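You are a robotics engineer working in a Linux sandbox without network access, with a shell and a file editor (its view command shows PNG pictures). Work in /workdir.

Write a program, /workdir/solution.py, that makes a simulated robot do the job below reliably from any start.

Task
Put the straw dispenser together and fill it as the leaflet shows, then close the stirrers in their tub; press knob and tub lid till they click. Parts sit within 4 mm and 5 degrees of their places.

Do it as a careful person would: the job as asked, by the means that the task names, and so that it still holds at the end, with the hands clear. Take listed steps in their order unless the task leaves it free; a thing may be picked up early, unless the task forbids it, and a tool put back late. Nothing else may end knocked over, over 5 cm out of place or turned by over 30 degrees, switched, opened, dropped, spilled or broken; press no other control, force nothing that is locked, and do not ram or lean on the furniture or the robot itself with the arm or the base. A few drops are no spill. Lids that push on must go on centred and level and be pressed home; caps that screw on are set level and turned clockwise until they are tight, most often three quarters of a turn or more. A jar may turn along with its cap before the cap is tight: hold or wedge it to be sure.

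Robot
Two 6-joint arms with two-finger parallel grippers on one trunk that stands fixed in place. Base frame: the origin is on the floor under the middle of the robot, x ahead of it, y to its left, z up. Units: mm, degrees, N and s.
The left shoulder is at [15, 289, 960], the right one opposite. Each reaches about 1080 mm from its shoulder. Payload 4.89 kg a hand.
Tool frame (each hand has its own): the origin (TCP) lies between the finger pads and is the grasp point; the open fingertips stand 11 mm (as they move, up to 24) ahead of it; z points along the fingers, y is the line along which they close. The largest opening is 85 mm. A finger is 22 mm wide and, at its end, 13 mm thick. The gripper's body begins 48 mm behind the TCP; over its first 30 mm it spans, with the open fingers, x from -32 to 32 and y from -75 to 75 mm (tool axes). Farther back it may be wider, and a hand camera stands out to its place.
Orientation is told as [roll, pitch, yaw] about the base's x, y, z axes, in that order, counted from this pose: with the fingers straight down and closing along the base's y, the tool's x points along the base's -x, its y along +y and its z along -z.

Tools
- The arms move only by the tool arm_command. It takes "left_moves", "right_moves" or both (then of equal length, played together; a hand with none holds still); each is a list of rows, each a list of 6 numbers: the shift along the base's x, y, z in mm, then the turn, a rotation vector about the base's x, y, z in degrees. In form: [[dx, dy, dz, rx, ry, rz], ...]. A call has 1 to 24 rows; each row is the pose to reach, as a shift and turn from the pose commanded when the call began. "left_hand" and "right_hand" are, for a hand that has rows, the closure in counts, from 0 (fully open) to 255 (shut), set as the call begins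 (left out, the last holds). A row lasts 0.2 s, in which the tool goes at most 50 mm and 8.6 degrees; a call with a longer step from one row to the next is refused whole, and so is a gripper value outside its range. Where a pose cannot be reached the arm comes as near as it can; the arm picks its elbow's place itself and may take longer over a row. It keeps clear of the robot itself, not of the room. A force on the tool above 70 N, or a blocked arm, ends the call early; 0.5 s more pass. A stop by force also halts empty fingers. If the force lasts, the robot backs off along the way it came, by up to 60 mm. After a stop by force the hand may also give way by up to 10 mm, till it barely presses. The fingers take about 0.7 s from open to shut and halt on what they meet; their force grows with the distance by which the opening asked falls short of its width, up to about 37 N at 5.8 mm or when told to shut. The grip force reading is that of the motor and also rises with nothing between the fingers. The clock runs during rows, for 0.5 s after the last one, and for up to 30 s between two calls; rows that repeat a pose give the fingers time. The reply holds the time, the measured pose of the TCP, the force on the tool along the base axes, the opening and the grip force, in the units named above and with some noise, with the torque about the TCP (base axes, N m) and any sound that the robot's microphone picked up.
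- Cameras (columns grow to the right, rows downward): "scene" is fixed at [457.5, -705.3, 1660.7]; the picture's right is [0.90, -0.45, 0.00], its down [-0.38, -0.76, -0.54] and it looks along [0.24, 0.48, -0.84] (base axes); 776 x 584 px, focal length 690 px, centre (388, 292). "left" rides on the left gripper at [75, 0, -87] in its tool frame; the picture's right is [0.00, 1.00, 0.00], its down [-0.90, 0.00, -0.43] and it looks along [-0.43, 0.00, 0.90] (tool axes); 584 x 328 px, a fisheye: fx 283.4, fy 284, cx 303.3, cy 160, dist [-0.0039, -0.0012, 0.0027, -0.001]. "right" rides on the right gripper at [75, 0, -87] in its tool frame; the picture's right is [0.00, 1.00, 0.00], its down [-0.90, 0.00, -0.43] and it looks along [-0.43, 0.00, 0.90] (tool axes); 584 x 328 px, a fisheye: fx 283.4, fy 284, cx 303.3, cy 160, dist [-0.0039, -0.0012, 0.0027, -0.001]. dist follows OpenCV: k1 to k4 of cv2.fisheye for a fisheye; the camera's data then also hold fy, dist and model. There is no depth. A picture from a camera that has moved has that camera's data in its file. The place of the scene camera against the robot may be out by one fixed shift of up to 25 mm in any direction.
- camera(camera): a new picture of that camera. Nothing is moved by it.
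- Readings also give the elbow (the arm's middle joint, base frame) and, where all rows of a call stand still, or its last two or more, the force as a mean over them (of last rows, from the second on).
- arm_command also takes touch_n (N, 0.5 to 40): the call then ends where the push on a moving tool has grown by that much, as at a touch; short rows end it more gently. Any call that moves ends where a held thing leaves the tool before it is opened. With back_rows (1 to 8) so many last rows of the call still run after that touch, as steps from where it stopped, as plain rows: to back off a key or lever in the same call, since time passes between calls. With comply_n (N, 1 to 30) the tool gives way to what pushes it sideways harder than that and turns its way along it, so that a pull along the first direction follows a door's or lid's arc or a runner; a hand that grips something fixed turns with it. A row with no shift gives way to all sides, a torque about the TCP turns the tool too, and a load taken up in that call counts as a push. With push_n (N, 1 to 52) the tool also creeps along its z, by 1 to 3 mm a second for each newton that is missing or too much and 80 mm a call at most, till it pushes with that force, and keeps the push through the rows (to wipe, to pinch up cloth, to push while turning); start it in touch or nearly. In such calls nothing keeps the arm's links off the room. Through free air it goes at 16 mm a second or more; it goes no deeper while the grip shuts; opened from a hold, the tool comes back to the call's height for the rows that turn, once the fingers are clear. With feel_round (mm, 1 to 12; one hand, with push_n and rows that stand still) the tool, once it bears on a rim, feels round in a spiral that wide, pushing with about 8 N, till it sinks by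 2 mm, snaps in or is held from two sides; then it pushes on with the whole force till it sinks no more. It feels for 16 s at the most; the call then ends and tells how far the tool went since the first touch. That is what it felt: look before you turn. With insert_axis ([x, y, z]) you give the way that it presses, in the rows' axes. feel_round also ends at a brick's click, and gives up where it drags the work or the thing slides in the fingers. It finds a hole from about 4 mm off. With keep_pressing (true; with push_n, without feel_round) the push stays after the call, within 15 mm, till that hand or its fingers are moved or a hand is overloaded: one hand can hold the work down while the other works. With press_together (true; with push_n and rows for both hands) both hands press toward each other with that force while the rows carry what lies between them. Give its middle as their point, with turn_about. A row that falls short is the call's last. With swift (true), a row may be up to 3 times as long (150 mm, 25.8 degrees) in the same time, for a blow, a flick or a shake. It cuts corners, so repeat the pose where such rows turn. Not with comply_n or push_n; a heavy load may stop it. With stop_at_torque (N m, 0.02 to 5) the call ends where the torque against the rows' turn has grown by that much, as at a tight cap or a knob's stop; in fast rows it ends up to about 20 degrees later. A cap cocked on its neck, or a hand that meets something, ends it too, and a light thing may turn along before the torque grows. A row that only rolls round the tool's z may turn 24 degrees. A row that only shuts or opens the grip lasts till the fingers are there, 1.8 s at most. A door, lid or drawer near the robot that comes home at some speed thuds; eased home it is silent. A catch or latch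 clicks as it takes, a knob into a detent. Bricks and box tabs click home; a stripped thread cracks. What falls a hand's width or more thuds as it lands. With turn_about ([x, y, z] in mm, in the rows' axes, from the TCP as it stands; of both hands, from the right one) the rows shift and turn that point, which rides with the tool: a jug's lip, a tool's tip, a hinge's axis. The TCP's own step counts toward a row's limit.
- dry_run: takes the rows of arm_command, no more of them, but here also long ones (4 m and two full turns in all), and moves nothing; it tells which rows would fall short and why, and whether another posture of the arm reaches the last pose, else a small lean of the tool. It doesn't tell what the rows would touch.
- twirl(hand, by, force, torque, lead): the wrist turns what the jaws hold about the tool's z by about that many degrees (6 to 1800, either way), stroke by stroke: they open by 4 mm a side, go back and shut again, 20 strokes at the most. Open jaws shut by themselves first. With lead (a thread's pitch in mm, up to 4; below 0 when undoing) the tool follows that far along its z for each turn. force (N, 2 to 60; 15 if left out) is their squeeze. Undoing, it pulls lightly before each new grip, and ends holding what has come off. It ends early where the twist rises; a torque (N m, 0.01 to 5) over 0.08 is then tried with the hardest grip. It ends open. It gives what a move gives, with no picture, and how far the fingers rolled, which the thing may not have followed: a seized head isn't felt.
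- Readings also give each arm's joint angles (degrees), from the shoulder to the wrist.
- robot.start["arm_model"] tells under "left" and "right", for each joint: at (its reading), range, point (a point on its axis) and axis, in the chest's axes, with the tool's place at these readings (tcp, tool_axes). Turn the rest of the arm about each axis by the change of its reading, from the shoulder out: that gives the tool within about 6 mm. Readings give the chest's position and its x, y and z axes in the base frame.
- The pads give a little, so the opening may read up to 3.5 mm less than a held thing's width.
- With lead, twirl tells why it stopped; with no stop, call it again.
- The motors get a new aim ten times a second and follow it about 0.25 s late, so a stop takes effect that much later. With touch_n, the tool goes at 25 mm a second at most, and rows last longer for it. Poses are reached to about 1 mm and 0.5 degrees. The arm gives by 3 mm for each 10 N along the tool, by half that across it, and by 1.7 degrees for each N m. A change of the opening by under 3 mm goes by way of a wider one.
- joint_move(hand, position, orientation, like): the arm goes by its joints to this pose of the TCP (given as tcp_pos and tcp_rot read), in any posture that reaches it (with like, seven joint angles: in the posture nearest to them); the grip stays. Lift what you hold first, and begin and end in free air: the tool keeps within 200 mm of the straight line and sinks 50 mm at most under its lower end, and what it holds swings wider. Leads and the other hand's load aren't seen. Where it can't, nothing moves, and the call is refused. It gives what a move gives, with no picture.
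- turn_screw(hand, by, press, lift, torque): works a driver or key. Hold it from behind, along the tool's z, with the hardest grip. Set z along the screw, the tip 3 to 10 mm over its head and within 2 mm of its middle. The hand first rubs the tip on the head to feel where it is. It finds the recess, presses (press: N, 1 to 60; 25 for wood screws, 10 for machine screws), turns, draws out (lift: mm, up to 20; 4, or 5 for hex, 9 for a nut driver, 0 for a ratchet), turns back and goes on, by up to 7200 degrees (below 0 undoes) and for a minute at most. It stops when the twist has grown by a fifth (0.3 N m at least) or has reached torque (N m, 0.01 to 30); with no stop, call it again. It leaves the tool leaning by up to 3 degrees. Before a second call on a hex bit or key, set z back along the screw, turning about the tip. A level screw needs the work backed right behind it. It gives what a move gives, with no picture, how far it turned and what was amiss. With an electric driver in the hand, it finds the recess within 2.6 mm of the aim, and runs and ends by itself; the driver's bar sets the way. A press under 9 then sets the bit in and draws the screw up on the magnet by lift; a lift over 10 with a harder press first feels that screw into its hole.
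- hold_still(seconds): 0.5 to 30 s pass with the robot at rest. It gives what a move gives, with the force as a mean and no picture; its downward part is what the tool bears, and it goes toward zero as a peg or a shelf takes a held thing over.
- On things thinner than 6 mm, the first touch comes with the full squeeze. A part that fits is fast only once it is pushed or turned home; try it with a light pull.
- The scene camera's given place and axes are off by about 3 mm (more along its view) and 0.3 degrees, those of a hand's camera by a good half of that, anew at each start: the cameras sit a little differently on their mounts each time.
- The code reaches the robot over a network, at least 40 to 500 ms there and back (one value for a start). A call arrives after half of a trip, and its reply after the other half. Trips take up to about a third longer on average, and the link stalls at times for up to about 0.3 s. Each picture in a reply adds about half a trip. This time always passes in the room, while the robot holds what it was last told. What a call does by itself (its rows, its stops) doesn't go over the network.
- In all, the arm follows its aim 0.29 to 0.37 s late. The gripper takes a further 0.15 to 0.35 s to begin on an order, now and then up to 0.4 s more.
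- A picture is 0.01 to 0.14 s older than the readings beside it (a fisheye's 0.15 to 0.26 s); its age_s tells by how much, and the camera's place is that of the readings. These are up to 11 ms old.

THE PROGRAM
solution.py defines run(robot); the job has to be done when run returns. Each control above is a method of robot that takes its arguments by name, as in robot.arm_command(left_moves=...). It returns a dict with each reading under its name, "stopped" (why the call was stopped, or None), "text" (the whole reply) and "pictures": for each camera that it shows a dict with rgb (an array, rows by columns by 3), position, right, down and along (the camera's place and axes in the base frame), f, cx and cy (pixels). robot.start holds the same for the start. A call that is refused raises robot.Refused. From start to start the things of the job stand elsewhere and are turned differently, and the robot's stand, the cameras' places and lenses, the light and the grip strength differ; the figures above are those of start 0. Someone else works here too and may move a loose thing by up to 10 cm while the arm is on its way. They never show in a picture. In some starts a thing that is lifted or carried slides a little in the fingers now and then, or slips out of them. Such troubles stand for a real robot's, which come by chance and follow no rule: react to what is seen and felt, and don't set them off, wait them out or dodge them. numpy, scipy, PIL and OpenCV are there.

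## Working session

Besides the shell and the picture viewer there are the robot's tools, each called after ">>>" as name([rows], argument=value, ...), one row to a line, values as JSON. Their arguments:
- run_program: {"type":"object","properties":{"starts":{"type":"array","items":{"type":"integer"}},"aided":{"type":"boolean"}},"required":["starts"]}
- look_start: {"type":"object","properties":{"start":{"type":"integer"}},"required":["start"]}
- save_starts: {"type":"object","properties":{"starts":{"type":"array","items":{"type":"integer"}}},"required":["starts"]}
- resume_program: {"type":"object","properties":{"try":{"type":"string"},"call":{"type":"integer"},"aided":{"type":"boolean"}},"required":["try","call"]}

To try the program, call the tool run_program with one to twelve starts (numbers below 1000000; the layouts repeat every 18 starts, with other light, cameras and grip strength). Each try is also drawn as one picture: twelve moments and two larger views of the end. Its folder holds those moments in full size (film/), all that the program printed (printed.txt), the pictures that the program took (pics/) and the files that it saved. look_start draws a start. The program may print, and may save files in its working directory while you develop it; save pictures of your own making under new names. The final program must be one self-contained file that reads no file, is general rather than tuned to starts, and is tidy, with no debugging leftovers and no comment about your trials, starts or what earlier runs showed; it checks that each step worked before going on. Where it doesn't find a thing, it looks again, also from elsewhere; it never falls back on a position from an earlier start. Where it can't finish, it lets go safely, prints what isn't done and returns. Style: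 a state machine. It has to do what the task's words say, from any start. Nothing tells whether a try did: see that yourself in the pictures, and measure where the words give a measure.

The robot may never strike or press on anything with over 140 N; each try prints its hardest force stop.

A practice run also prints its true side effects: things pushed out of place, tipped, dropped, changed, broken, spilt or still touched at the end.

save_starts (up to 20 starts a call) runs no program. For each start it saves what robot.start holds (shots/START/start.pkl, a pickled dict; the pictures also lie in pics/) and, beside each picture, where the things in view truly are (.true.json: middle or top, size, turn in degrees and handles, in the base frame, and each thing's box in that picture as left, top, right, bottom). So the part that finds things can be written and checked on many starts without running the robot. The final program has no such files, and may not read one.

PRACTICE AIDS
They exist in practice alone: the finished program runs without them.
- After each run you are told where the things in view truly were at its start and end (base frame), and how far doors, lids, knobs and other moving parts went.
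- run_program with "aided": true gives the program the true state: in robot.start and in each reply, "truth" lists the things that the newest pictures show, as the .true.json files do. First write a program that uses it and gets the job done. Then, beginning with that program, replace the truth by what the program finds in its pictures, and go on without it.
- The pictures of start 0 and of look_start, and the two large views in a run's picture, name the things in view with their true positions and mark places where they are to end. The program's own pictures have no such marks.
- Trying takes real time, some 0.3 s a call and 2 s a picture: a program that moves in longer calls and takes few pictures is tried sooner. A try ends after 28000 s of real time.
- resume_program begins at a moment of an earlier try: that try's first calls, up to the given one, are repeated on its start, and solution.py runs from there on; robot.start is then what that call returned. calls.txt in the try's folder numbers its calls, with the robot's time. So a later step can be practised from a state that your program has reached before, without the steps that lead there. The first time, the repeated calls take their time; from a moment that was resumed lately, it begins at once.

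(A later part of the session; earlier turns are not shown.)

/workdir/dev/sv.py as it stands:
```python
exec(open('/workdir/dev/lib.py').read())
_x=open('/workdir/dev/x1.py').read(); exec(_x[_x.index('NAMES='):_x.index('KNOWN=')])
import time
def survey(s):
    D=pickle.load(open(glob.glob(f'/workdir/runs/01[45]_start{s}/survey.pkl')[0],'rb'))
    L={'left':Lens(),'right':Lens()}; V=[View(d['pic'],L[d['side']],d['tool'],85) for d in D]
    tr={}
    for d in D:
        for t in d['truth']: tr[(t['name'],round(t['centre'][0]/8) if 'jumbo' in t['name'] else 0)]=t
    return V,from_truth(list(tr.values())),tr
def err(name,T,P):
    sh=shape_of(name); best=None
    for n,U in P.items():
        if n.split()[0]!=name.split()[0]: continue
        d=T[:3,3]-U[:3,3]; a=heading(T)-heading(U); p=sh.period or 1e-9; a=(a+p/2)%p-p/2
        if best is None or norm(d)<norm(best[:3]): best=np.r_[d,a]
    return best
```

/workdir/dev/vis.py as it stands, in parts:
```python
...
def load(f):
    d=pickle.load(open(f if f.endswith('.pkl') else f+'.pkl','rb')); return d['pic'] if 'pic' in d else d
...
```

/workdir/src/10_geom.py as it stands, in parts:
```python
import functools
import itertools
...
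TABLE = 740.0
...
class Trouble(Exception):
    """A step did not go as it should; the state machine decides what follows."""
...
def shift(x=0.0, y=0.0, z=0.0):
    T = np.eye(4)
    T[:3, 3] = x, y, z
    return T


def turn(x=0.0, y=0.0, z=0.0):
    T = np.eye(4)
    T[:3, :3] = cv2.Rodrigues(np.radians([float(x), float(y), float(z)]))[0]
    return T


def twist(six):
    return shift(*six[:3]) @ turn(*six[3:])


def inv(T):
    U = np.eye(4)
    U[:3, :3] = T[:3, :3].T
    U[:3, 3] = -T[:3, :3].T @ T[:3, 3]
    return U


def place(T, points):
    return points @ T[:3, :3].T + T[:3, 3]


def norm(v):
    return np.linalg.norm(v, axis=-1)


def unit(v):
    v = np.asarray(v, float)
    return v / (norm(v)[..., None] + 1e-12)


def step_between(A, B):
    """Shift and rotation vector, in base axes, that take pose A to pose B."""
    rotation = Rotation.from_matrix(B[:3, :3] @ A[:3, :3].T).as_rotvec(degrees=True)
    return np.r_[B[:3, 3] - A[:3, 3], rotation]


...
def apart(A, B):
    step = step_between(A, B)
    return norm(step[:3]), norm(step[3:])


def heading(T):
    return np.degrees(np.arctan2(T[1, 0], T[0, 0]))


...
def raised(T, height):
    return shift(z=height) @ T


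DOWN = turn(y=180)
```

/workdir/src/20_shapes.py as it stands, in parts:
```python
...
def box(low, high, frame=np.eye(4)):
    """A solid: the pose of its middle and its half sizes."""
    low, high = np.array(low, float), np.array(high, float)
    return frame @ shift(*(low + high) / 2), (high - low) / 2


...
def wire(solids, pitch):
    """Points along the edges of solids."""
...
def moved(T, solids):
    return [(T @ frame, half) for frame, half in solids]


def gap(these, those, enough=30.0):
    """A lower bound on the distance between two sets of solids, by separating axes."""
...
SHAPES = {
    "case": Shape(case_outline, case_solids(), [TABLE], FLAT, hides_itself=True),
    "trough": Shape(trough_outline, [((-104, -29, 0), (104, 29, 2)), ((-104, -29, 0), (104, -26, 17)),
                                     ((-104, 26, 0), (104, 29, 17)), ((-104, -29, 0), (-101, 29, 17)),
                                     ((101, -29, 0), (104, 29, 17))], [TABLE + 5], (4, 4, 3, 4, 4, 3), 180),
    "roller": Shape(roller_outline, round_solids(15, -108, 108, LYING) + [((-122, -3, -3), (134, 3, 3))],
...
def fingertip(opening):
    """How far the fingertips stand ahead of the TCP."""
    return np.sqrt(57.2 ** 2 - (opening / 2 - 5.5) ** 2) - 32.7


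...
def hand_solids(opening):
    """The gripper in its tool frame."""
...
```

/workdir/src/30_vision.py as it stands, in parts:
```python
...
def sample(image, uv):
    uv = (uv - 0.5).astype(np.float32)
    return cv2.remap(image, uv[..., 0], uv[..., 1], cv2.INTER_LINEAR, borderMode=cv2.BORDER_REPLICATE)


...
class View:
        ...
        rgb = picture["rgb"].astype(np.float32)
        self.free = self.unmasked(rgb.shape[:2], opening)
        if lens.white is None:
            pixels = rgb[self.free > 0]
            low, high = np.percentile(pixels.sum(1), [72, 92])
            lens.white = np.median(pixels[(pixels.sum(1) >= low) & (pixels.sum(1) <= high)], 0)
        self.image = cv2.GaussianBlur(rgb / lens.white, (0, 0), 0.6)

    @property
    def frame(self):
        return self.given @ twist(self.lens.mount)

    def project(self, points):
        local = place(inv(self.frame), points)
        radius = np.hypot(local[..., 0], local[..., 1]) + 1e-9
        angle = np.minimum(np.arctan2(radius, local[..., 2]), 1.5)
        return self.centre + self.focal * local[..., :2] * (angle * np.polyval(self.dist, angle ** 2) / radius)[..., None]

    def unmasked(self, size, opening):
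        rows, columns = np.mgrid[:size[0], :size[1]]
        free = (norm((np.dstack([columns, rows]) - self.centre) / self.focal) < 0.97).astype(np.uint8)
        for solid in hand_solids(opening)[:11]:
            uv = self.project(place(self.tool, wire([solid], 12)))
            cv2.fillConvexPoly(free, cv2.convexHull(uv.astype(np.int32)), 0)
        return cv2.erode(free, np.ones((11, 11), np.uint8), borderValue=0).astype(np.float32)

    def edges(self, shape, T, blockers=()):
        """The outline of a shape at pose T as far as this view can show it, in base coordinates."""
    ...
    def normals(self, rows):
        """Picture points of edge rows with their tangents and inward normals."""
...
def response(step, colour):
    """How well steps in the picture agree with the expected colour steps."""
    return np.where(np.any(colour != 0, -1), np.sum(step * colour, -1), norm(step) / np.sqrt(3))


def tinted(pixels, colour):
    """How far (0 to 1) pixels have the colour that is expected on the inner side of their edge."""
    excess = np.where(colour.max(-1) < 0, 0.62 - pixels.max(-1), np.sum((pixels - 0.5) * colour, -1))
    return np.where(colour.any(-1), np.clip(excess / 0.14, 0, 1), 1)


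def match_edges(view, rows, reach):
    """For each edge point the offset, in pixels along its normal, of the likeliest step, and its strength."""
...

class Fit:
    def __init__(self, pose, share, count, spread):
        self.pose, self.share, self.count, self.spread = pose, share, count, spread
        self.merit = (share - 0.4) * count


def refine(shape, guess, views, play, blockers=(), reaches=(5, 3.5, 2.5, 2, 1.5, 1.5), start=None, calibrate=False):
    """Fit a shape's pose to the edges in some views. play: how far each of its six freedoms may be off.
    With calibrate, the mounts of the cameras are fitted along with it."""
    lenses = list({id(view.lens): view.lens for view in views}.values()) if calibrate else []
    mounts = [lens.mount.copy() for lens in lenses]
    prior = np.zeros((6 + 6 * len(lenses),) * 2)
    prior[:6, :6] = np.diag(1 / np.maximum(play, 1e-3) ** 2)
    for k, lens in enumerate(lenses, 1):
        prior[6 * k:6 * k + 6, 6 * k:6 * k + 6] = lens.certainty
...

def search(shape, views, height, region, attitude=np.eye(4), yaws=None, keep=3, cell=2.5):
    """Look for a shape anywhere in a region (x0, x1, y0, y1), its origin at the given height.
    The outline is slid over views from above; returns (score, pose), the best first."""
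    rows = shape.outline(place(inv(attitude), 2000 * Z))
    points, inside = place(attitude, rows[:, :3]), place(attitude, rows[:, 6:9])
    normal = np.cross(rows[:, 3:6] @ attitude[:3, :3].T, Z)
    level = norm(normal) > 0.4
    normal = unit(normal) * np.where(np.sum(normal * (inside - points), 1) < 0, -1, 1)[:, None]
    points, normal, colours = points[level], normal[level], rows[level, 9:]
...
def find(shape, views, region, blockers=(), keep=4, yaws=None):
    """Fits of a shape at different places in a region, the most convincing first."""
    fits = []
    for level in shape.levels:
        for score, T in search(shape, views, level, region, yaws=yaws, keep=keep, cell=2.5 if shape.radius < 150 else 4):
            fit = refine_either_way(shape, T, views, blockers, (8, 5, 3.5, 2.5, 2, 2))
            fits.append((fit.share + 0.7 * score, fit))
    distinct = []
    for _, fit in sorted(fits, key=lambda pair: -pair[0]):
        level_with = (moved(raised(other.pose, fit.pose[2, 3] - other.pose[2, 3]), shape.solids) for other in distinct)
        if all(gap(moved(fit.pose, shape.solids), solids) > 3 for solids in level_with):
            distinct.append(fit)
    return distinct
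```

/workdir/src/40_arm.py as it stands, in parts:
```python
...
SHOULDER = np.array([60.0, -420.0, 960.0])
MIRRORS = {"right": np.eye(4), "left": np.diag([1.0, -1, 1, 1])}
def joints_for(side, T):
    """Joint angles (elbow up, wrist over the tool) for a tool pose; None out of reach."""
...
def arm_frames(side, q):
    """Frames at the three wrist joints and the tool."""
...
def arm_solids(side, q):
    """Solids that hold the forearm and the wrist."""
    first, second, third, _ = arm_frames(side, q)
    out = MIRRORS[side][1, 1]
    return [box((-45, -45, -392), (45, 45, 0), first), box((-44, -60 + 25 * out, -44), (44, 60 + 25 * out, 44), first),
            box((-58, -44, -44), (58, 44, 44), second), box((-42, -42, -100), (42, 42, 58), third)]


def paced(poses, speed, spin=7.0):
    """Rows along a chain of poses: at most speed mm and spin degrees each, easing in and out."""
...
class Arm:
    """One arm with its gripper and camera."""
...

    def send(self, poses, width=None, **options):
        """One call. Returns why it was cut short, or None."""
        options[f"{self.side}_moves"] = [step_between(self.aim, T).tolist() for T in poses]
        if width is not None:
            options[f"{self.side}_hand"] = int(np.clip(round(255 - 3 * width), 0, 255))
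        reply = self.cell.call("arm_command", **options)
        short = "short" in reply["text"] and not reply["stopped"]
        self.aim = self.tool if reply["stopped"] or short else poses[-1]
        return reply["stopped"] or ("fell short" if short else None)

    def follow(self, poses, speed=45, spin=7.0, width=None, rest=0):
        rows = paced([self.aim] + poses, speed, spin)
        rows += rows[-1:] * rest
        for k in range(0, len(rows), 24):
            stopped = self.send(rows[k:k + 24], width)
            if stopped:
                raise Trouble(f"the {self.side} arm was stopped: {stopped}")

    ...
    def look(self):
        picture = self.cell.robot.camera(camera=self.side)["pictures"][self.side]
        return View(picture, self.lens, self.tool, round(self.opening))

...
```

```bash
cd /workdir; python3 - <<'E'
p='src/30_vision.py'; s=open(p).read()
a=s.index('def refine(shape'); b=s.index('def search(')
s=s[:a]+'''CLOSE = (5, 3.5, 2.5, 2, 1.5, 1.5)
ROUGH = (8, 5, 3.5, 2.5, 2, 2)


def refine(shape, guess, views, play, blockers=(), reaches=CLOSE, pivot=np.eye(4), start=None, calibrate=False):
    """Fit a shape's pose to the edges in some views. play: how far each of its six freedoms, taken about the
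    pivot, may be off. With calibrate, the mounts of the cameras are fitted along with it."""
    lenses = list({id(view.lens): view.lens for view in views}.values()) if calibrate else []
    mounts = [lens.mount.copy() for lens in lenses]
    prior = np.zeros((6 + 6 * len(lenses),) * 2)
    prior[:6, :6] = np.diag(1 / np.maximum(play, 1e-3) ** 2)
    for k, lens in enumerate(lenses, 1):
        prior[6 * k:6 * k + 6, 6 * k:6 * k + 6] = lens.certainty
    T = guess if start is None else start
    for reach in reaches:
        errors = [step_between(np.eye(4), inv(guess @ pivot) @ T @ pivot)] + [a.mount - b for a, b in zip(lenses, mounts)]
        information, pull, agreeing, count = prior.copy(), -prior @ np.concatenate(errors), 0, 0
        for view in views:
            rows = view.edges(shape, T, blockers)
            if not len(rows):
                continue
            uv, normal, offset, strength = match_edges(view, rows, reach)
            slope = np.stack([np.sum((view.project(rows[:, :3] + 0.1 * e) - uv) * normal, 1) for e in np.eye(3)], 1) * 10
            jacobian = np.zeros((len(rows), len(prior)))
            movers = [(0, T @ pivot, 1)] + [(6 * k, view.frame, -1) for k, lens in enumerate(lenses, 1) if lens is view.lens]
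            for column, frame, sign in movers:
                torque = np.radians(np.cross(rows[:, :3] - frame[:3, 3], slope))
                jacobian[:, column:column + 6] = sign * np.c_[slope @ frame[:3, :3], torque @ frame[:3, :3]]
            weight = np.minimum(strength / 0.06, 1) / (1 + (offset / (0.3 * reach)) ** 2)
            information += jacobian.T @ (jacobian * weight[:, None])
            pull += jacobian.T @ (offset * weight)
            tint = tinted(sample(view.image, (uv + (offset[:, None] + 2) * normal)[None])[0], rows[:, 9:])
            agreeing += np.sum((np.abs(offset) < 0.7 * reach) * np.minimum(strength / 0.025, 1) * tint)
            count += len(rows)
        change = np.linalg.solve(information, pull)
        T = T @ pivot @ twist(change[:6]) @ inv(pivot)
        for k, lens in enumerate(lenses, 1):
            lens.mount = lens.mount + change[6 * k:6 * k + 6]
    covariance = np.linalg.inv(information)
    for k, lens in enumerate(lenses, 1):
        lens.certainty = np.linalg.inv(covariance[6 * k:6 * k + 6, 6 * k:6 * k + 6])
    return Fit(T, agreeing, count)


def refine_either_way(shape, guess, views, blockers=(), reaches=CLOSE):
    fit = refine(shape, guess, views, shape.play, blockers, reaches)
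    if not shape.two_ended:
        return fit
    turned = refine(shape, fit.pose @ turn(z=180), views, shape.play, blockers, reaches)
    return max(fit, turned, key=lambda way: way.merit)


def scatter(shape, guess, views, play, blockers=(), pivot=np.eye(4)):
    """Try many poses around a guess, closing in on the one whose outline lies best on edges."""
    random = np.random.default_rng(0)
    best, play, frame = np.zeros(6), np.asarray(play, float), guess @ pivot
    for width, blur, tries in ((1.0, 4.0, 1500), (0.35, 2.5, 500), (0.15, 1.5, 400), (0.06, 1.0, 300)):
        trials = best + random.normal(size=(tries, 6)) * play * width
        trials[0] = best
        spin = frame[:3, :3] @ Rotation.from_rotvec(trials[:, 3:], degrees=True).as_matrix()
        origin, back = place(frame, trials[:, :3])[:, None], inv(frame @ twist(best))
        score = -0.02 * np.sum((trials / np.maximum(play, 1e-3)) ** 2, 1)
        for view in views:
            rows = view.edges(shape, frame @ twist(best) @ inv(pivot), blockers)
            rows = rows[::len(rows) // 90 + 1]
            if not len(rows):
                continue
            local = place(back, rows[:, :3]), rows[:, 3:6] @ back[:3, :3].T, place(back, rows[:, 6:9])
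            points, directions, inside = (vectors @ spin.transpose(0, 2, 1) for vectors in local)
            uv, _, normal = view.normals(np.concatenate([points + origin, directions, inside + origin], -1))
            image = cv2.GaussianBlur(view.image, (0, 0), 0.6 * blur)
            inner, outer = sample(image, uv + blur * normal), sample(image, uv - blur * normal)
            contrast = response(inner - outer, rows[:, 9:]) / (0.3 + 0.35 * (inner + outer).mean(-1))
            score += np.mean(np.tanh(contrast / 0.25) * sample(view.free, uv), 1) / len(views)
        best = trials[score.argmax()]
    return frame @ twist(best) @ inv(pivot)


def track(shape, guess, views, play, leeway, blockers=(), pivot=np.eye(4)):
    """Fit a shape at its expected pose, or within the wider leeway where that agrees clearly better."""
    near = refine(shape, guess, views, play, blockers, pivot=pivot)
    start = scatter(shape, guess, views, leeway, blockers, pivot)
    far = refine(shape, guess, views, leeway, blockers, pivot=pivot, start=start)
    return far if far.share > near.share + 0.08 else near


'''+s[b:]
a=s.index('class Fit:'); b=s.index('CLOSE = ')
s=s[:a]+'''class Fit:
    """A pose, and the share of the outline that the pictures bear out."""

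    def __init__(self, pose, agreeing, count):
        self.pose, self.share, self.merit = pose, agreeing / (count + 3), agreeing - 0.4 * count


'''+s[b:]
s=s.replace("refine_either_way(shape, T, views, blockers, (8, 5, 3.5, 2.5, 2, 2))","refine_either_way(shape, T, views, blockers, ROUGH)")
s=s.replace('''            fits.append((fit.share + 0.7 * score, fit))''','''            if not blockers or gap(moved(fit.pose, shape.solids), blockers) > -6:
                fits.append((fit.share + 0.7 * score, fit))''')
open(p,'w').write(s)
E
cat > src/50_cell.py <<'E'


# ---------------------------------------------------------------- the room and ways through it

TABLE_TOP = box((300, -1200, 600), (1500, 1200, TABLE))
OVER_ALL = TABLE + 142          # nothing loose on the table is taller


def shape_of(name):
    return SHAPES[name.split()[0]]


def shoulder(side):
    return place(MIRRORS[side], SHOULDER)


def within_reach(side, T, inwards=0):
    """Joint angles for the pose drawn towards the shoulder, at least by the given way, until it is reached with ease."""
    towards = unit((shoulder(side) - T[:3, 3]) * [1, 1, 0])
    for way in range(inwards, inwards + 300, 10):
        q = joints_for(side, shift(*way * towards) @ T)
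        if q is not None and (q[2] > 22 or way == 0):
            return q
    return None


def clearance(side, T, opening, obstacles, carried=()):
    q = joints_for(side, T)
    if q is None:
        return -99.0
    return gap(moved(T, hand_solids(round(opening)) + list(carried)) + arm_solids(side, q), obstacles)


def route(side, start, goal, opening, obstacles, carried=(), floor=OVER_ALL, margin=16):
    """Poses that lead up, across and down to the goal, no higher than need be; None if there is no way."""
    ends = [(T, clearance(side, T, opening, obstacles, carried)) for T in (start, goal)]

    def clear(T):
        wanted = min([margin] + [room - 1.5 + 0.12 * max(apart(T, end)[0] - 40, 0) for end, room in ends])
        return clearance(side, T, opening, obstacles, carried) >= wanted

    if joints_for(side, goal) is None:
        return None
    lowest = min(start[2, 3], goal[2, 3])
    if norm((goal - start)[:2, 3]) > 90:
        hanging = max(T[2, 3] - wire(moved(T, hand_solids(0)[:1] + list(carried)), 500)[:, 2].min() for T, _ in ends)
        lowest = max(lowest, floor + hanging)
    for level, inwards in sorted(itertools.product(range(0, 400, 20), (0, 60, 130, 220)), key=sum):
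        a, b = (within_reach(side, raised(T, max(0, lowest + level - T[2, 3])), inwards) for T, _ in ends)
        if a is None or b is None:
            continue
        across = np.linspace(a, b, int(np.abs((b - a) * [3, 3, 2, 1, 1, 1]).max() / 8) + 2)
        path = [arm_frames(side, q)[-1] for q in across] + [goal]
        if all(clear(T) for T in paced([start] + path, 25)[::-1]):
            return path
    return None


class Cell:
    """The robot, what is known about the things around it, and moves that keep clear of them."""

    def __init__(self, robot):
        self.robot, self.readings = robot, robot.start
        self.arms = {side: Arm(self, side) for side in MIRRORS}
        self.poses = {}             # things on the table, in the base frame
        self.fitted = {}            # parts that are in place, in the case's frame
        self.clicks = 0

    def call(self, name, **arguments):
        try:
            self.readings = getattr(self.robot, name)(**arguments)
        except self.robot.Refused as refusal:
            raise Trouble(f"a call was refused: {refusal}") from refusal
        self.clicks += bool(re.search("heard:.*(click|snap)", self.readings["text"]))
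        return self.readings

    def other(self, arm):
        return next(other for other in self.arms.values() if other is not arm)

    def solids(self, *without):
        things = dict(self.poses)
        if "case" in things:
            things.update({name: things["case"] @ T for name, T in self.fitted.items()})
        return [solid for name, T in things.items() if name not in without for solid in moved(T, shape_of(name).solids)]

    def blockers(self, name):
        """What may hide a thing from a camera."""
        return self.solids(name, "board 1", "board 2")

    def obstacles(self, arm):
        other = self.other(arm)
        return (self.solids() + [TABLE_TOP] + moved(other.tool, hand_solids(round(other.opening)) + other.carried)
                + arm_solids(other.side, other.joints))

    def route(self, arm, goal, opening):
        floor = TABLE if arm.load == "case" else OVER_ALL
        return route(arm.side, arm.aim, goal, opening, self.obstacles(arm), arm.carried, floor)

    def travel(self, arm, goal, width=None):
        path = self.route(arm, goal, max(arm.opening, width or 0))
        if path is None:
            raise Trouble(f"no clear way for the {arm.side} arm")
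        pace = (18, 4) if arm.load == "case" else (36, 6.5) if arm.load else (48, 8.2)
        arm.follow(path, *pace, width, rest=2)

    def park(self, arm):
        goal = shift(*place(MIRRORS[arm.side], np.array([480.0, -480, 1060])))
        if apart(arm.aim, goal)[0] > 20:
            self.travel(arm, goal @ turn(z=np.clip(heading(arm.aim @ DOWN), -100, 100)) @ DOWN)

    def view(self, arm, point, yaw, height, aside=0.0):
        """A picture of a point, taken with the TCP about that high over it and the picture's width across yaw."""
        self.park(self.other(arm))
        obstacles = self.obstacles(arm)
        outwards = np.cross(unit((point - shoulder(arm.side)) * [1, 1, 0]), Z)
        options = []
        for tilt, higher, extra in itertools.product((0, 15, 30, 45), (0, 40, 90, 150), range(-135, 181, 45)):
            T = shift(*point) @ turn(*tilt * outwards) @ turn(z=yaw + extra) @ shift(15 + aside, 0, height + higher) @ DOWN
            q = joints_for(arm.side, T)
            if q is not None and q[2] > 20:
                cost = 2 * tilt + higher + 80 * abs(np.sin(np.radians(extra))) + 0.2 * np.abs(q - arm.joints).max()
                options.append((cost, T))
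        for _, T in sorted(options, key=lambda option: option[0]):
            if clearance(arm.side, T, 85, obstacles) > 20 and self.route(arm, T, 85):
                self.travel(arm, T, 85)
                return arm.look()
        raise Trouble(f"the {arm.side} hand has no view of that place")
E
python3 - <<'E'
p='/workdir/src/40_arm.py'; s=open(p).read()
s=s.replace('''    def send(self, poses''','''    @property
    def held(self):
        """The pose of the held thing."""
        return self.tool @ inv(self.grasp)

    @property
    def carried(self):
        """The solids of the held thing in the tool's frame."""
        return moved(inv(self.grasp), shape_of(self.load).solids) if self.load else []

    def send(self, poses''')
s=s.replace('self.cell.robot.camera(camera=self.side)["pictures"]','self.cell.robot.camera(camera=self.side)["pictures"]')
open(p,'w').write(s)
E
cat > src/60_parts.py <<'E'


# ---------------------------------------------------------------- how the parts are held and where they go

class Part:
    """width, opening: between the fingers while it is held, and while they come down around it.
    holds: (cost, place and attitude of the grip in the part's frame, how far the fingertips reach past it).
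    seat: its place in the case's frame. entry: where it comes from. push: the force that tells it has arrived.
    nudge: by how much the aim is varied when it catches. drop: how far above its seat it may be let go."""

    def __init__(self, width, opening, holds, seat, entry, push=6, nudge=1.5, drop=0, squeeze=12, loosen=14):
        self.width, self.opening, self.squeeze, self.loosen = width, opening, squeeze, loosen
        self.holds = sorted(((cost, T @ DOWN @ shift(z=depth - fingertip(width))) for cost, T, depth in holds),
                            key=lambda hold: hold[0])
        self.seat, self.entry, self.push, self.nudge, self.drop = seat, np.array(entry, float), push, nudge, drop


def round_holds(height, depth, leans):
    return [(1.5 * abs(a), shift(z=height) @ turn(z=yaw) @ turn(y=a), depth) for yaw in range(0, 360, 30) for a in leans]


def edge_holds(places, depth, leans):
    """Holds on an edge that runs along x; the hand may lean along it."""
    return [(cost + abs(a), shift(*point) @ turn(z=yaw) @ turn(y=a), depth - 0.1 * abs(a))
            for cost, point, yaws in places for yaw in yaws for a in leans]


BOTH = (0, 180)
RING = shift(-173, 13, 8)
PARTS = {
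    "case": Part(2, 26, edge_holds([(0, (-19, 53.8, 124.5), BOTH)], 38, (0, -15, 15)), np.eye(4), (0, 0, 18), push=16,
                 loosen=18),
    "trough": Part(3, 24, edge_holds([(0.3 * abs(abs(x) - 30), (x, -27.5, 12), [180 * (x > 0)]) for x in (-60, -30, 30, 60)]
                                     + [(12, (x, -27.5, 12), BOTH) for x in (-30, 0, 30)], 6, (0, -15, 15, -30, 30)),
                   shift(0, -57, 8) @ turn(x=5) @ shift(y=29), (0, 0, 128), push=5, nudge=2.5, loosen=12),
    "roller": Part(30, 39, [(15 - cant + abs(a), shift(-28 * way) @ turn(x=cant) @ turn(z=90 - 90 * way) @ turn(y=a), 6)
                            for cant in (15, 8, 0) for way in (1, -1) for a in (0, -15, 15)],
                   shift(z=44.5), (0, 0, 101), push=12, nudge=0.6, drop=28, loosen=5),
    "knob": Part(30, 44, [(a + yaw / 20, shift(3) @ turn(y=a) @ turn(z=yaw), 6.2 - 0.19 * a) for a in (12, 20) for yaw in BOTH],
                 shift(132, 0, 44.5), (24, 0, 0), push=7, nudge=1, loosen=8),
    "window": Part(6, 26, edge_holds([(0, (-25, 0, 77.5), [0]), (0, (25, 0, 77.5), [180])], 8, (0, -15, 15)),
                   shift(0, -17.6, 40.6), (0, 0, 92), push=8, nudge=1, loosen=10),
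    "straw": Part(10, 19, [(cost + abs(a), shift(-15 * way) @ turn(z=90 - 90 * way) @ turn(y=a), depth - 0.19 * abs(a))
                           for cost, depth in ((0, 5), (10, 3.5)) for way in (1, -1) for a in (0, -12, 12)],
                  shift(0, 18, 104), (0, 0, 38), push=4, squeeze=4, loosen=8),
    "cover": Part(24, 50, [(cost + 25 * abs(np.cos(np.radians(heading(T)))), T, depth)
                           for cost, T, depth in round_holds(40.5, 9, (0, -15, 15, -25, 25))],
                  shift(0, 13.5, 113.5), (0, 0, 24), nudge=2),
    "tub": Part(50, 72, round_holds(104, 14, (0, -15, 15)), RING, (0, 0, 42), push=5, squeeze=5),
    "bundle": Part(24, 46, round_holds(108, 8, (0, -12, 12)), RING @ shift(z=4), (0, 0, 124), push=4, drop=22, loosen=6),
    "lid": Part(59, 76, round_holds(6, 3.5, (0,)), RING @ shift(z=111), (0, 0, 20), push=15, nudge=1),
}
ORDER = ["trough", "roller", "knob", "window", "straw 1", "straw 2", "straw 3", "straw 4", "cover", "tub", "bundle", "lid"]
APPROACH = shift(z=-45)


def part_of(name):
    return PARTS[name.split()[0]]


def strain(side, T):
    """A cost for being far from the shoulder, or near the end of the arm's reach or of the wrist's roll."""
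    q = joints_for(side, T)
    return np.inf if q is None else 2 * max(0, 32 - q[2]) + max(0, abs(q[5]) - 155) + 0.01 * norm(T[:3, 3] - shoulder(side))


def seating(part, side, hold, case, obstacles):
    """The cost of setting a part in with this hold, and how far above its seat the hand has to let go."""
    seated = case @ part.seat @ hold
    entry = case @ shift(*part.entry) @ part.seat @ hold
    cost = max(strain(side, T) for T in (seated, entry, seated @ APPROACH))
    if cost < np.inf and clearance(side, entry, part.width, obstacles) > 4:
        for drop in range(0, part.drop + 1, 2):
            T = raised(seated, drop)
            room = min(clearance(side, U, part.width + part.loosen, obstacles) for U in (T, T @ APPROACH))
            if room > 1.5:
                return cost + drop + 3 * max(0, 8 - room), drop
    return np.inf, None


def picking(part, side, T, obstacles):
    """The cost of taking hold of a part with the tool at T."""
    cost = max(strain(side, U) for U in (T, T @ APPROACH, raised(T, 30)))
    if cost == np.inf:
        return cost
    room = min(clearance(side, U, part.opening, obstacles) for U in (T, T @ APPROACH))
    return cost + 4 * max(0, 8 - room) if room > 0.8 else np.inf


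Plan = collections.namedtuple("Plan", "cost side pose hold drop", defaults=[None] * 4)


def plan(cell, name, case, gone=(), sides=tuple(MIRRORS)):
    """The easiest way to take a part from where it lies to its seat in a case at the given pose."""
    part, best = part_of(name), Plan(np.inf)
    obstacles = cell.solids(name, *gone) + [TABLE_TOP]
    twins = [cell.poses[name] @ turn(z=angle) for angle in range(0, 360, shape_of(name).period or 30)]
    known = {}
    for (cost, hold), side in itertools.product(part.holds, sides):
        if cost >= best.cost:
            break
        takes = []
        for T in twins:
            key = side, ((T @ hold).round(1) + 0).tobytes()
            if key not in known:
                known[key] = picking(part, side, T @ hold, obstacles)
            if cost + known[key] < best.cost:
                takes.append((known[key], T))
        seat_cost, drop = seating(part, side, hold, case, obstacles) if takes else (np.inf, None)
        for pick_cost, T in takes if seat_cost < np.inf else ():
            roll = abs(joints_for(side, T @ hold)[5] - joints_for(side, case @ part.seat @ hold)[5])
            best = min(best, Plan(cost + pick_cost + seat_cost + 0.05 * roll, side, T, hold, drop), key=lambda p: p.cost)
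    return best


def effort(cell, names, case):
    """The cost of fitting these parts, one after the other, with the case at the given pose."""
    standing, cell.poses["case"] = cell.poses["case"], case
    total = 0
    for k in reversed(range(len(names))):
        total += plan(cell, names[k], case, names[:k]).cost if total < np.inf else 0
    cell.poses["case"] = standing
    return total


def stations(cell):
    """Free places for the case between the boards, the likeliest first: knob end to the right, ring to the left."""
    right, left = (cell.poses[name][:3, 3] for name in ("board 1", "board 2"))
    bench = shift(*(right + left) / 2) @ turn(z=(heading(cell.poses["board 1"]) + 90) % 180 - 90)
    shape, others, places = SHAPES["case"], cell.solids("case", *cell.fitted), []
    for x, y, yaw in itertools.product(range(-120, 61, 30), range(-100, 101, 10), range(-180, 180, 10)):
        T = bench @ shift(x, y) @ turn(z=yaw) @ shift(*-shape.middle[:2])
        if place(inv(bench) @ T, shape.corners)[:, 0].min() > -185 and gap(moved(T, shape.solids[:2]), others) > 9:
            turned = apart(T, cell.poses["case"])[1]
            places.append((abs((yaw + 270) % 360 - 180) + 0.5 * turned + 0.2 * abs(x + 60) + 0.3 * abs(y), T))
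    chosen = []
    for _, T in sorted(places, key=lambda option: option[0]):
        if all(sum(apart(T, U) * np.array([1, 2.5])) > 45 for U in chosen):
            chosen.append(T)
            yield T


def best_station(cell, names):
    """Where the case should stand for these parts; None if it is well where it is."""
    best, station, tried = effort(cell, names, cell.poses["case"]) - 150, None, 0
    for T in stations(cell):
        move = plan(cell, "case", T, cell.fitted)
        cost = move.cost + effort(cell, names, T) if move.cost < np.inf else np.inf
        if cost < best:
            obstacles = cell.solids("case", *cell.fitted) + [TABLE_TOP]
            path = route(move.side, raised(move.pose @ move.hold, 18), raised(T @ move.hold, 18), 2, obstacles,
                         moved(inv(move.hold), SHAPES["case"].solids), TABLE)
            cost += max(U[2, 3] for U in path) - path[-1][2, 3] if path else np.inf
        if cost < best:
            best, station = cost, T
        tried += 1 if cost < np.inf else 0.1
        if tried > 10 and best < np.inf:
            break
    return station
E
sed -i 's/^import functools/import collections\nimport functools/' src/10_geom.py
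cat > dev/t3.py <<'E'
exec(open('/workdir/dev/sv.py').read())
class R: start=pickle.load(open('/workdir/shots/0/start.pkl','rb'))
for s in map(int,sys.argv[1:]):
    V,P,tr=survey(s); cell=Cell(R)
    if 'leaflet' not in P: P['leaflet']=find(SHAPES['leaflet'],V,(750,1150,-400,250),yaws=range(-8,9),keep=2)[0].pose
    cell.poses=P; t=time.time(); C=P['case']
    e0=effort(cell,ORDER,C); t1=time.time()-t
    S=best_station(cell,ORDER); o=''
    if S is not None:
        m=plan(cell,'case',S); path=route(m.side,raised(m.pose@m.hold,18),raised(S@m.hold,18),2,cell.solids('case')+[TABLE_TOP],moved(inv(m.hold),SHAPES['case'].solids),TABLE)
        o='-> (%.0f,%.0f,%.0f) %s lift %.0f'%(*S[:2,3],heading(S),m.side,max(U[2,3] for U in path)-path[-1][2,3]+18); P['case']=S
    pl=[plan(cell,n,P['case'],ORDER[:k]) for k,n in enumerate(ORDER)]
    print(s%18,'(%.0f,%.0f,%.0f) e%.0f'%(*C[:2,3],heading(C),e0),o,' '.join('%s%s%.0f'%(n[:2],(p.side or '-')[0].upper(),p.cost) for n,p in zip(ORDER,pl)),'t %.1f %.0f'%(t1,time.time()-t),flush=True)
E
export OMP_NUM_THREADS=1; (timeout 560 python3 dev/t3.py 18 19 20 21 22 23 24 25 26 > /tmp/a.txt &  timeout 560 python3 dev/t3.py 27 28 29 30 31 32 33 34 35 > /tmp/b.txt; wait); cat /tmp/a.txt /tmp/b.txt
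```

```text
0 (801,-225,3) einf -> (725,-158,154) right lift 59 trR44 roR77 knR48 wiL21 stR31 stR32 stR32 stR16 coL45 tuR17 buR17 liR19 t 2.1 49
1 (841,10,40) einf -> (758,-58,-92) right lift 18 trR43 roR72 knR36 wiL17 stR33 stR33 stR33 stR17 coL18 tuL15 buL15 liL18 t 0.7 17
2 (770,-48,150) einf -> (734,-108,-100) right lift 18 trR68 roR69 knR41 wiL23 stR33 stR33 stR33 stR17 coL31 tuL16 buL15 liL26 t 0.1 17
3 (729,-96,158) einf -> (756,-119,-80) right lift 19 trR38 roR71 knR36 wiL18 stR32 stR32 stR32 stR16 coL60 tuL15 buL15 liL17 t 0.0 18
4 (577,-74,-173) e343  trR29 roR74 knR48 wiL16 stR31 stR31 stR31 stR15 coL19 tuL14 buL14 liL21 t 1.5 23
5 (673,-137,-164) e372  trR23 roR74 knR47 wiL18 stR33 stR33 stR34 stR18 coL19 tuL38 buR19 liR16 t 1.1 19
6 (768,-64,-92) e386  trR37 roR68 knR40 wiL17 stR32 stR33 stR33 stR17 coL56 tuL15 buL15 liL24 t 1.5 29
7 (762,-193,-28) e391  trR28 roR71 knR51 wiR21 stR32 stR32 stR32 stR16 coR59 tuL13 buL14 liL21 t 4.0 45
8 (709,-2,-15) einf -> (645,-50,-91) left lift 18 trR30 roR66 knR38 wiL15 stR30 stR31 stR31 stR15 coL20 tuL12 buL13 liL15 t 0.8 37
9 (759,-18,-89) e358  trR44 roR72 knR36 wiL17 stR32 stR33 stR33 stR17 coL29 tuL15 buL15 liL16 t 2.1 39
10 (739,-62,-90) e367  trR45 roR72 knR36 wiL17 stR32 stR32 stR33 stR17 coL26 tuL15 buL15 liL28 t 2.5 23
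11 (653,-71,34) e339  trR24 roR69 knR59 wiL15 stR33 stR33 stR33 stR17 coL16 tuL12 buL13 liL16 t 1.5 22
12 (757,-64,-98) e342  trR40 roR68 knR41 wiL16 stR32 stR32 stR33 stR16 coL18 tuL14 buL14 liL17 t 1.2 19
13 (620,-110,-54) e310  trR35 roR68 knR34 wiL17 stR29 stR29 stR29 stR13 coL19 tuL11 buL11 liL15 t 1.6 23
14 (677,24,156) e402  trR36 roR77 knR44 wiL19 stR32 stR32 stR32 stR16 coL16 tuL38 buL35 liR24 t 1.5 22
15 (696,-112,-84) e321  trR27 roR69 knR34 wiL16 stR30 stR30 stR31 stR14 coL17 tuL12 buL13 liL27 t 1.5 31
16 (724,-50,-178) einf -> (648,-73,-90) right lift 38 trR42 roR71 knR35 wiL16 stR31 stR32 stR32 stR16 coL20 tuL13 buL14 liL17 t 0.2 46
17 (731,-47,178) einf -> (744,-103,-94) right lift 18 trR39 roR71 knR39 wiL17 stR32 stR32 stR32 stR16 coL42 tuL15 buL15 liL17 t 0.1 47
```

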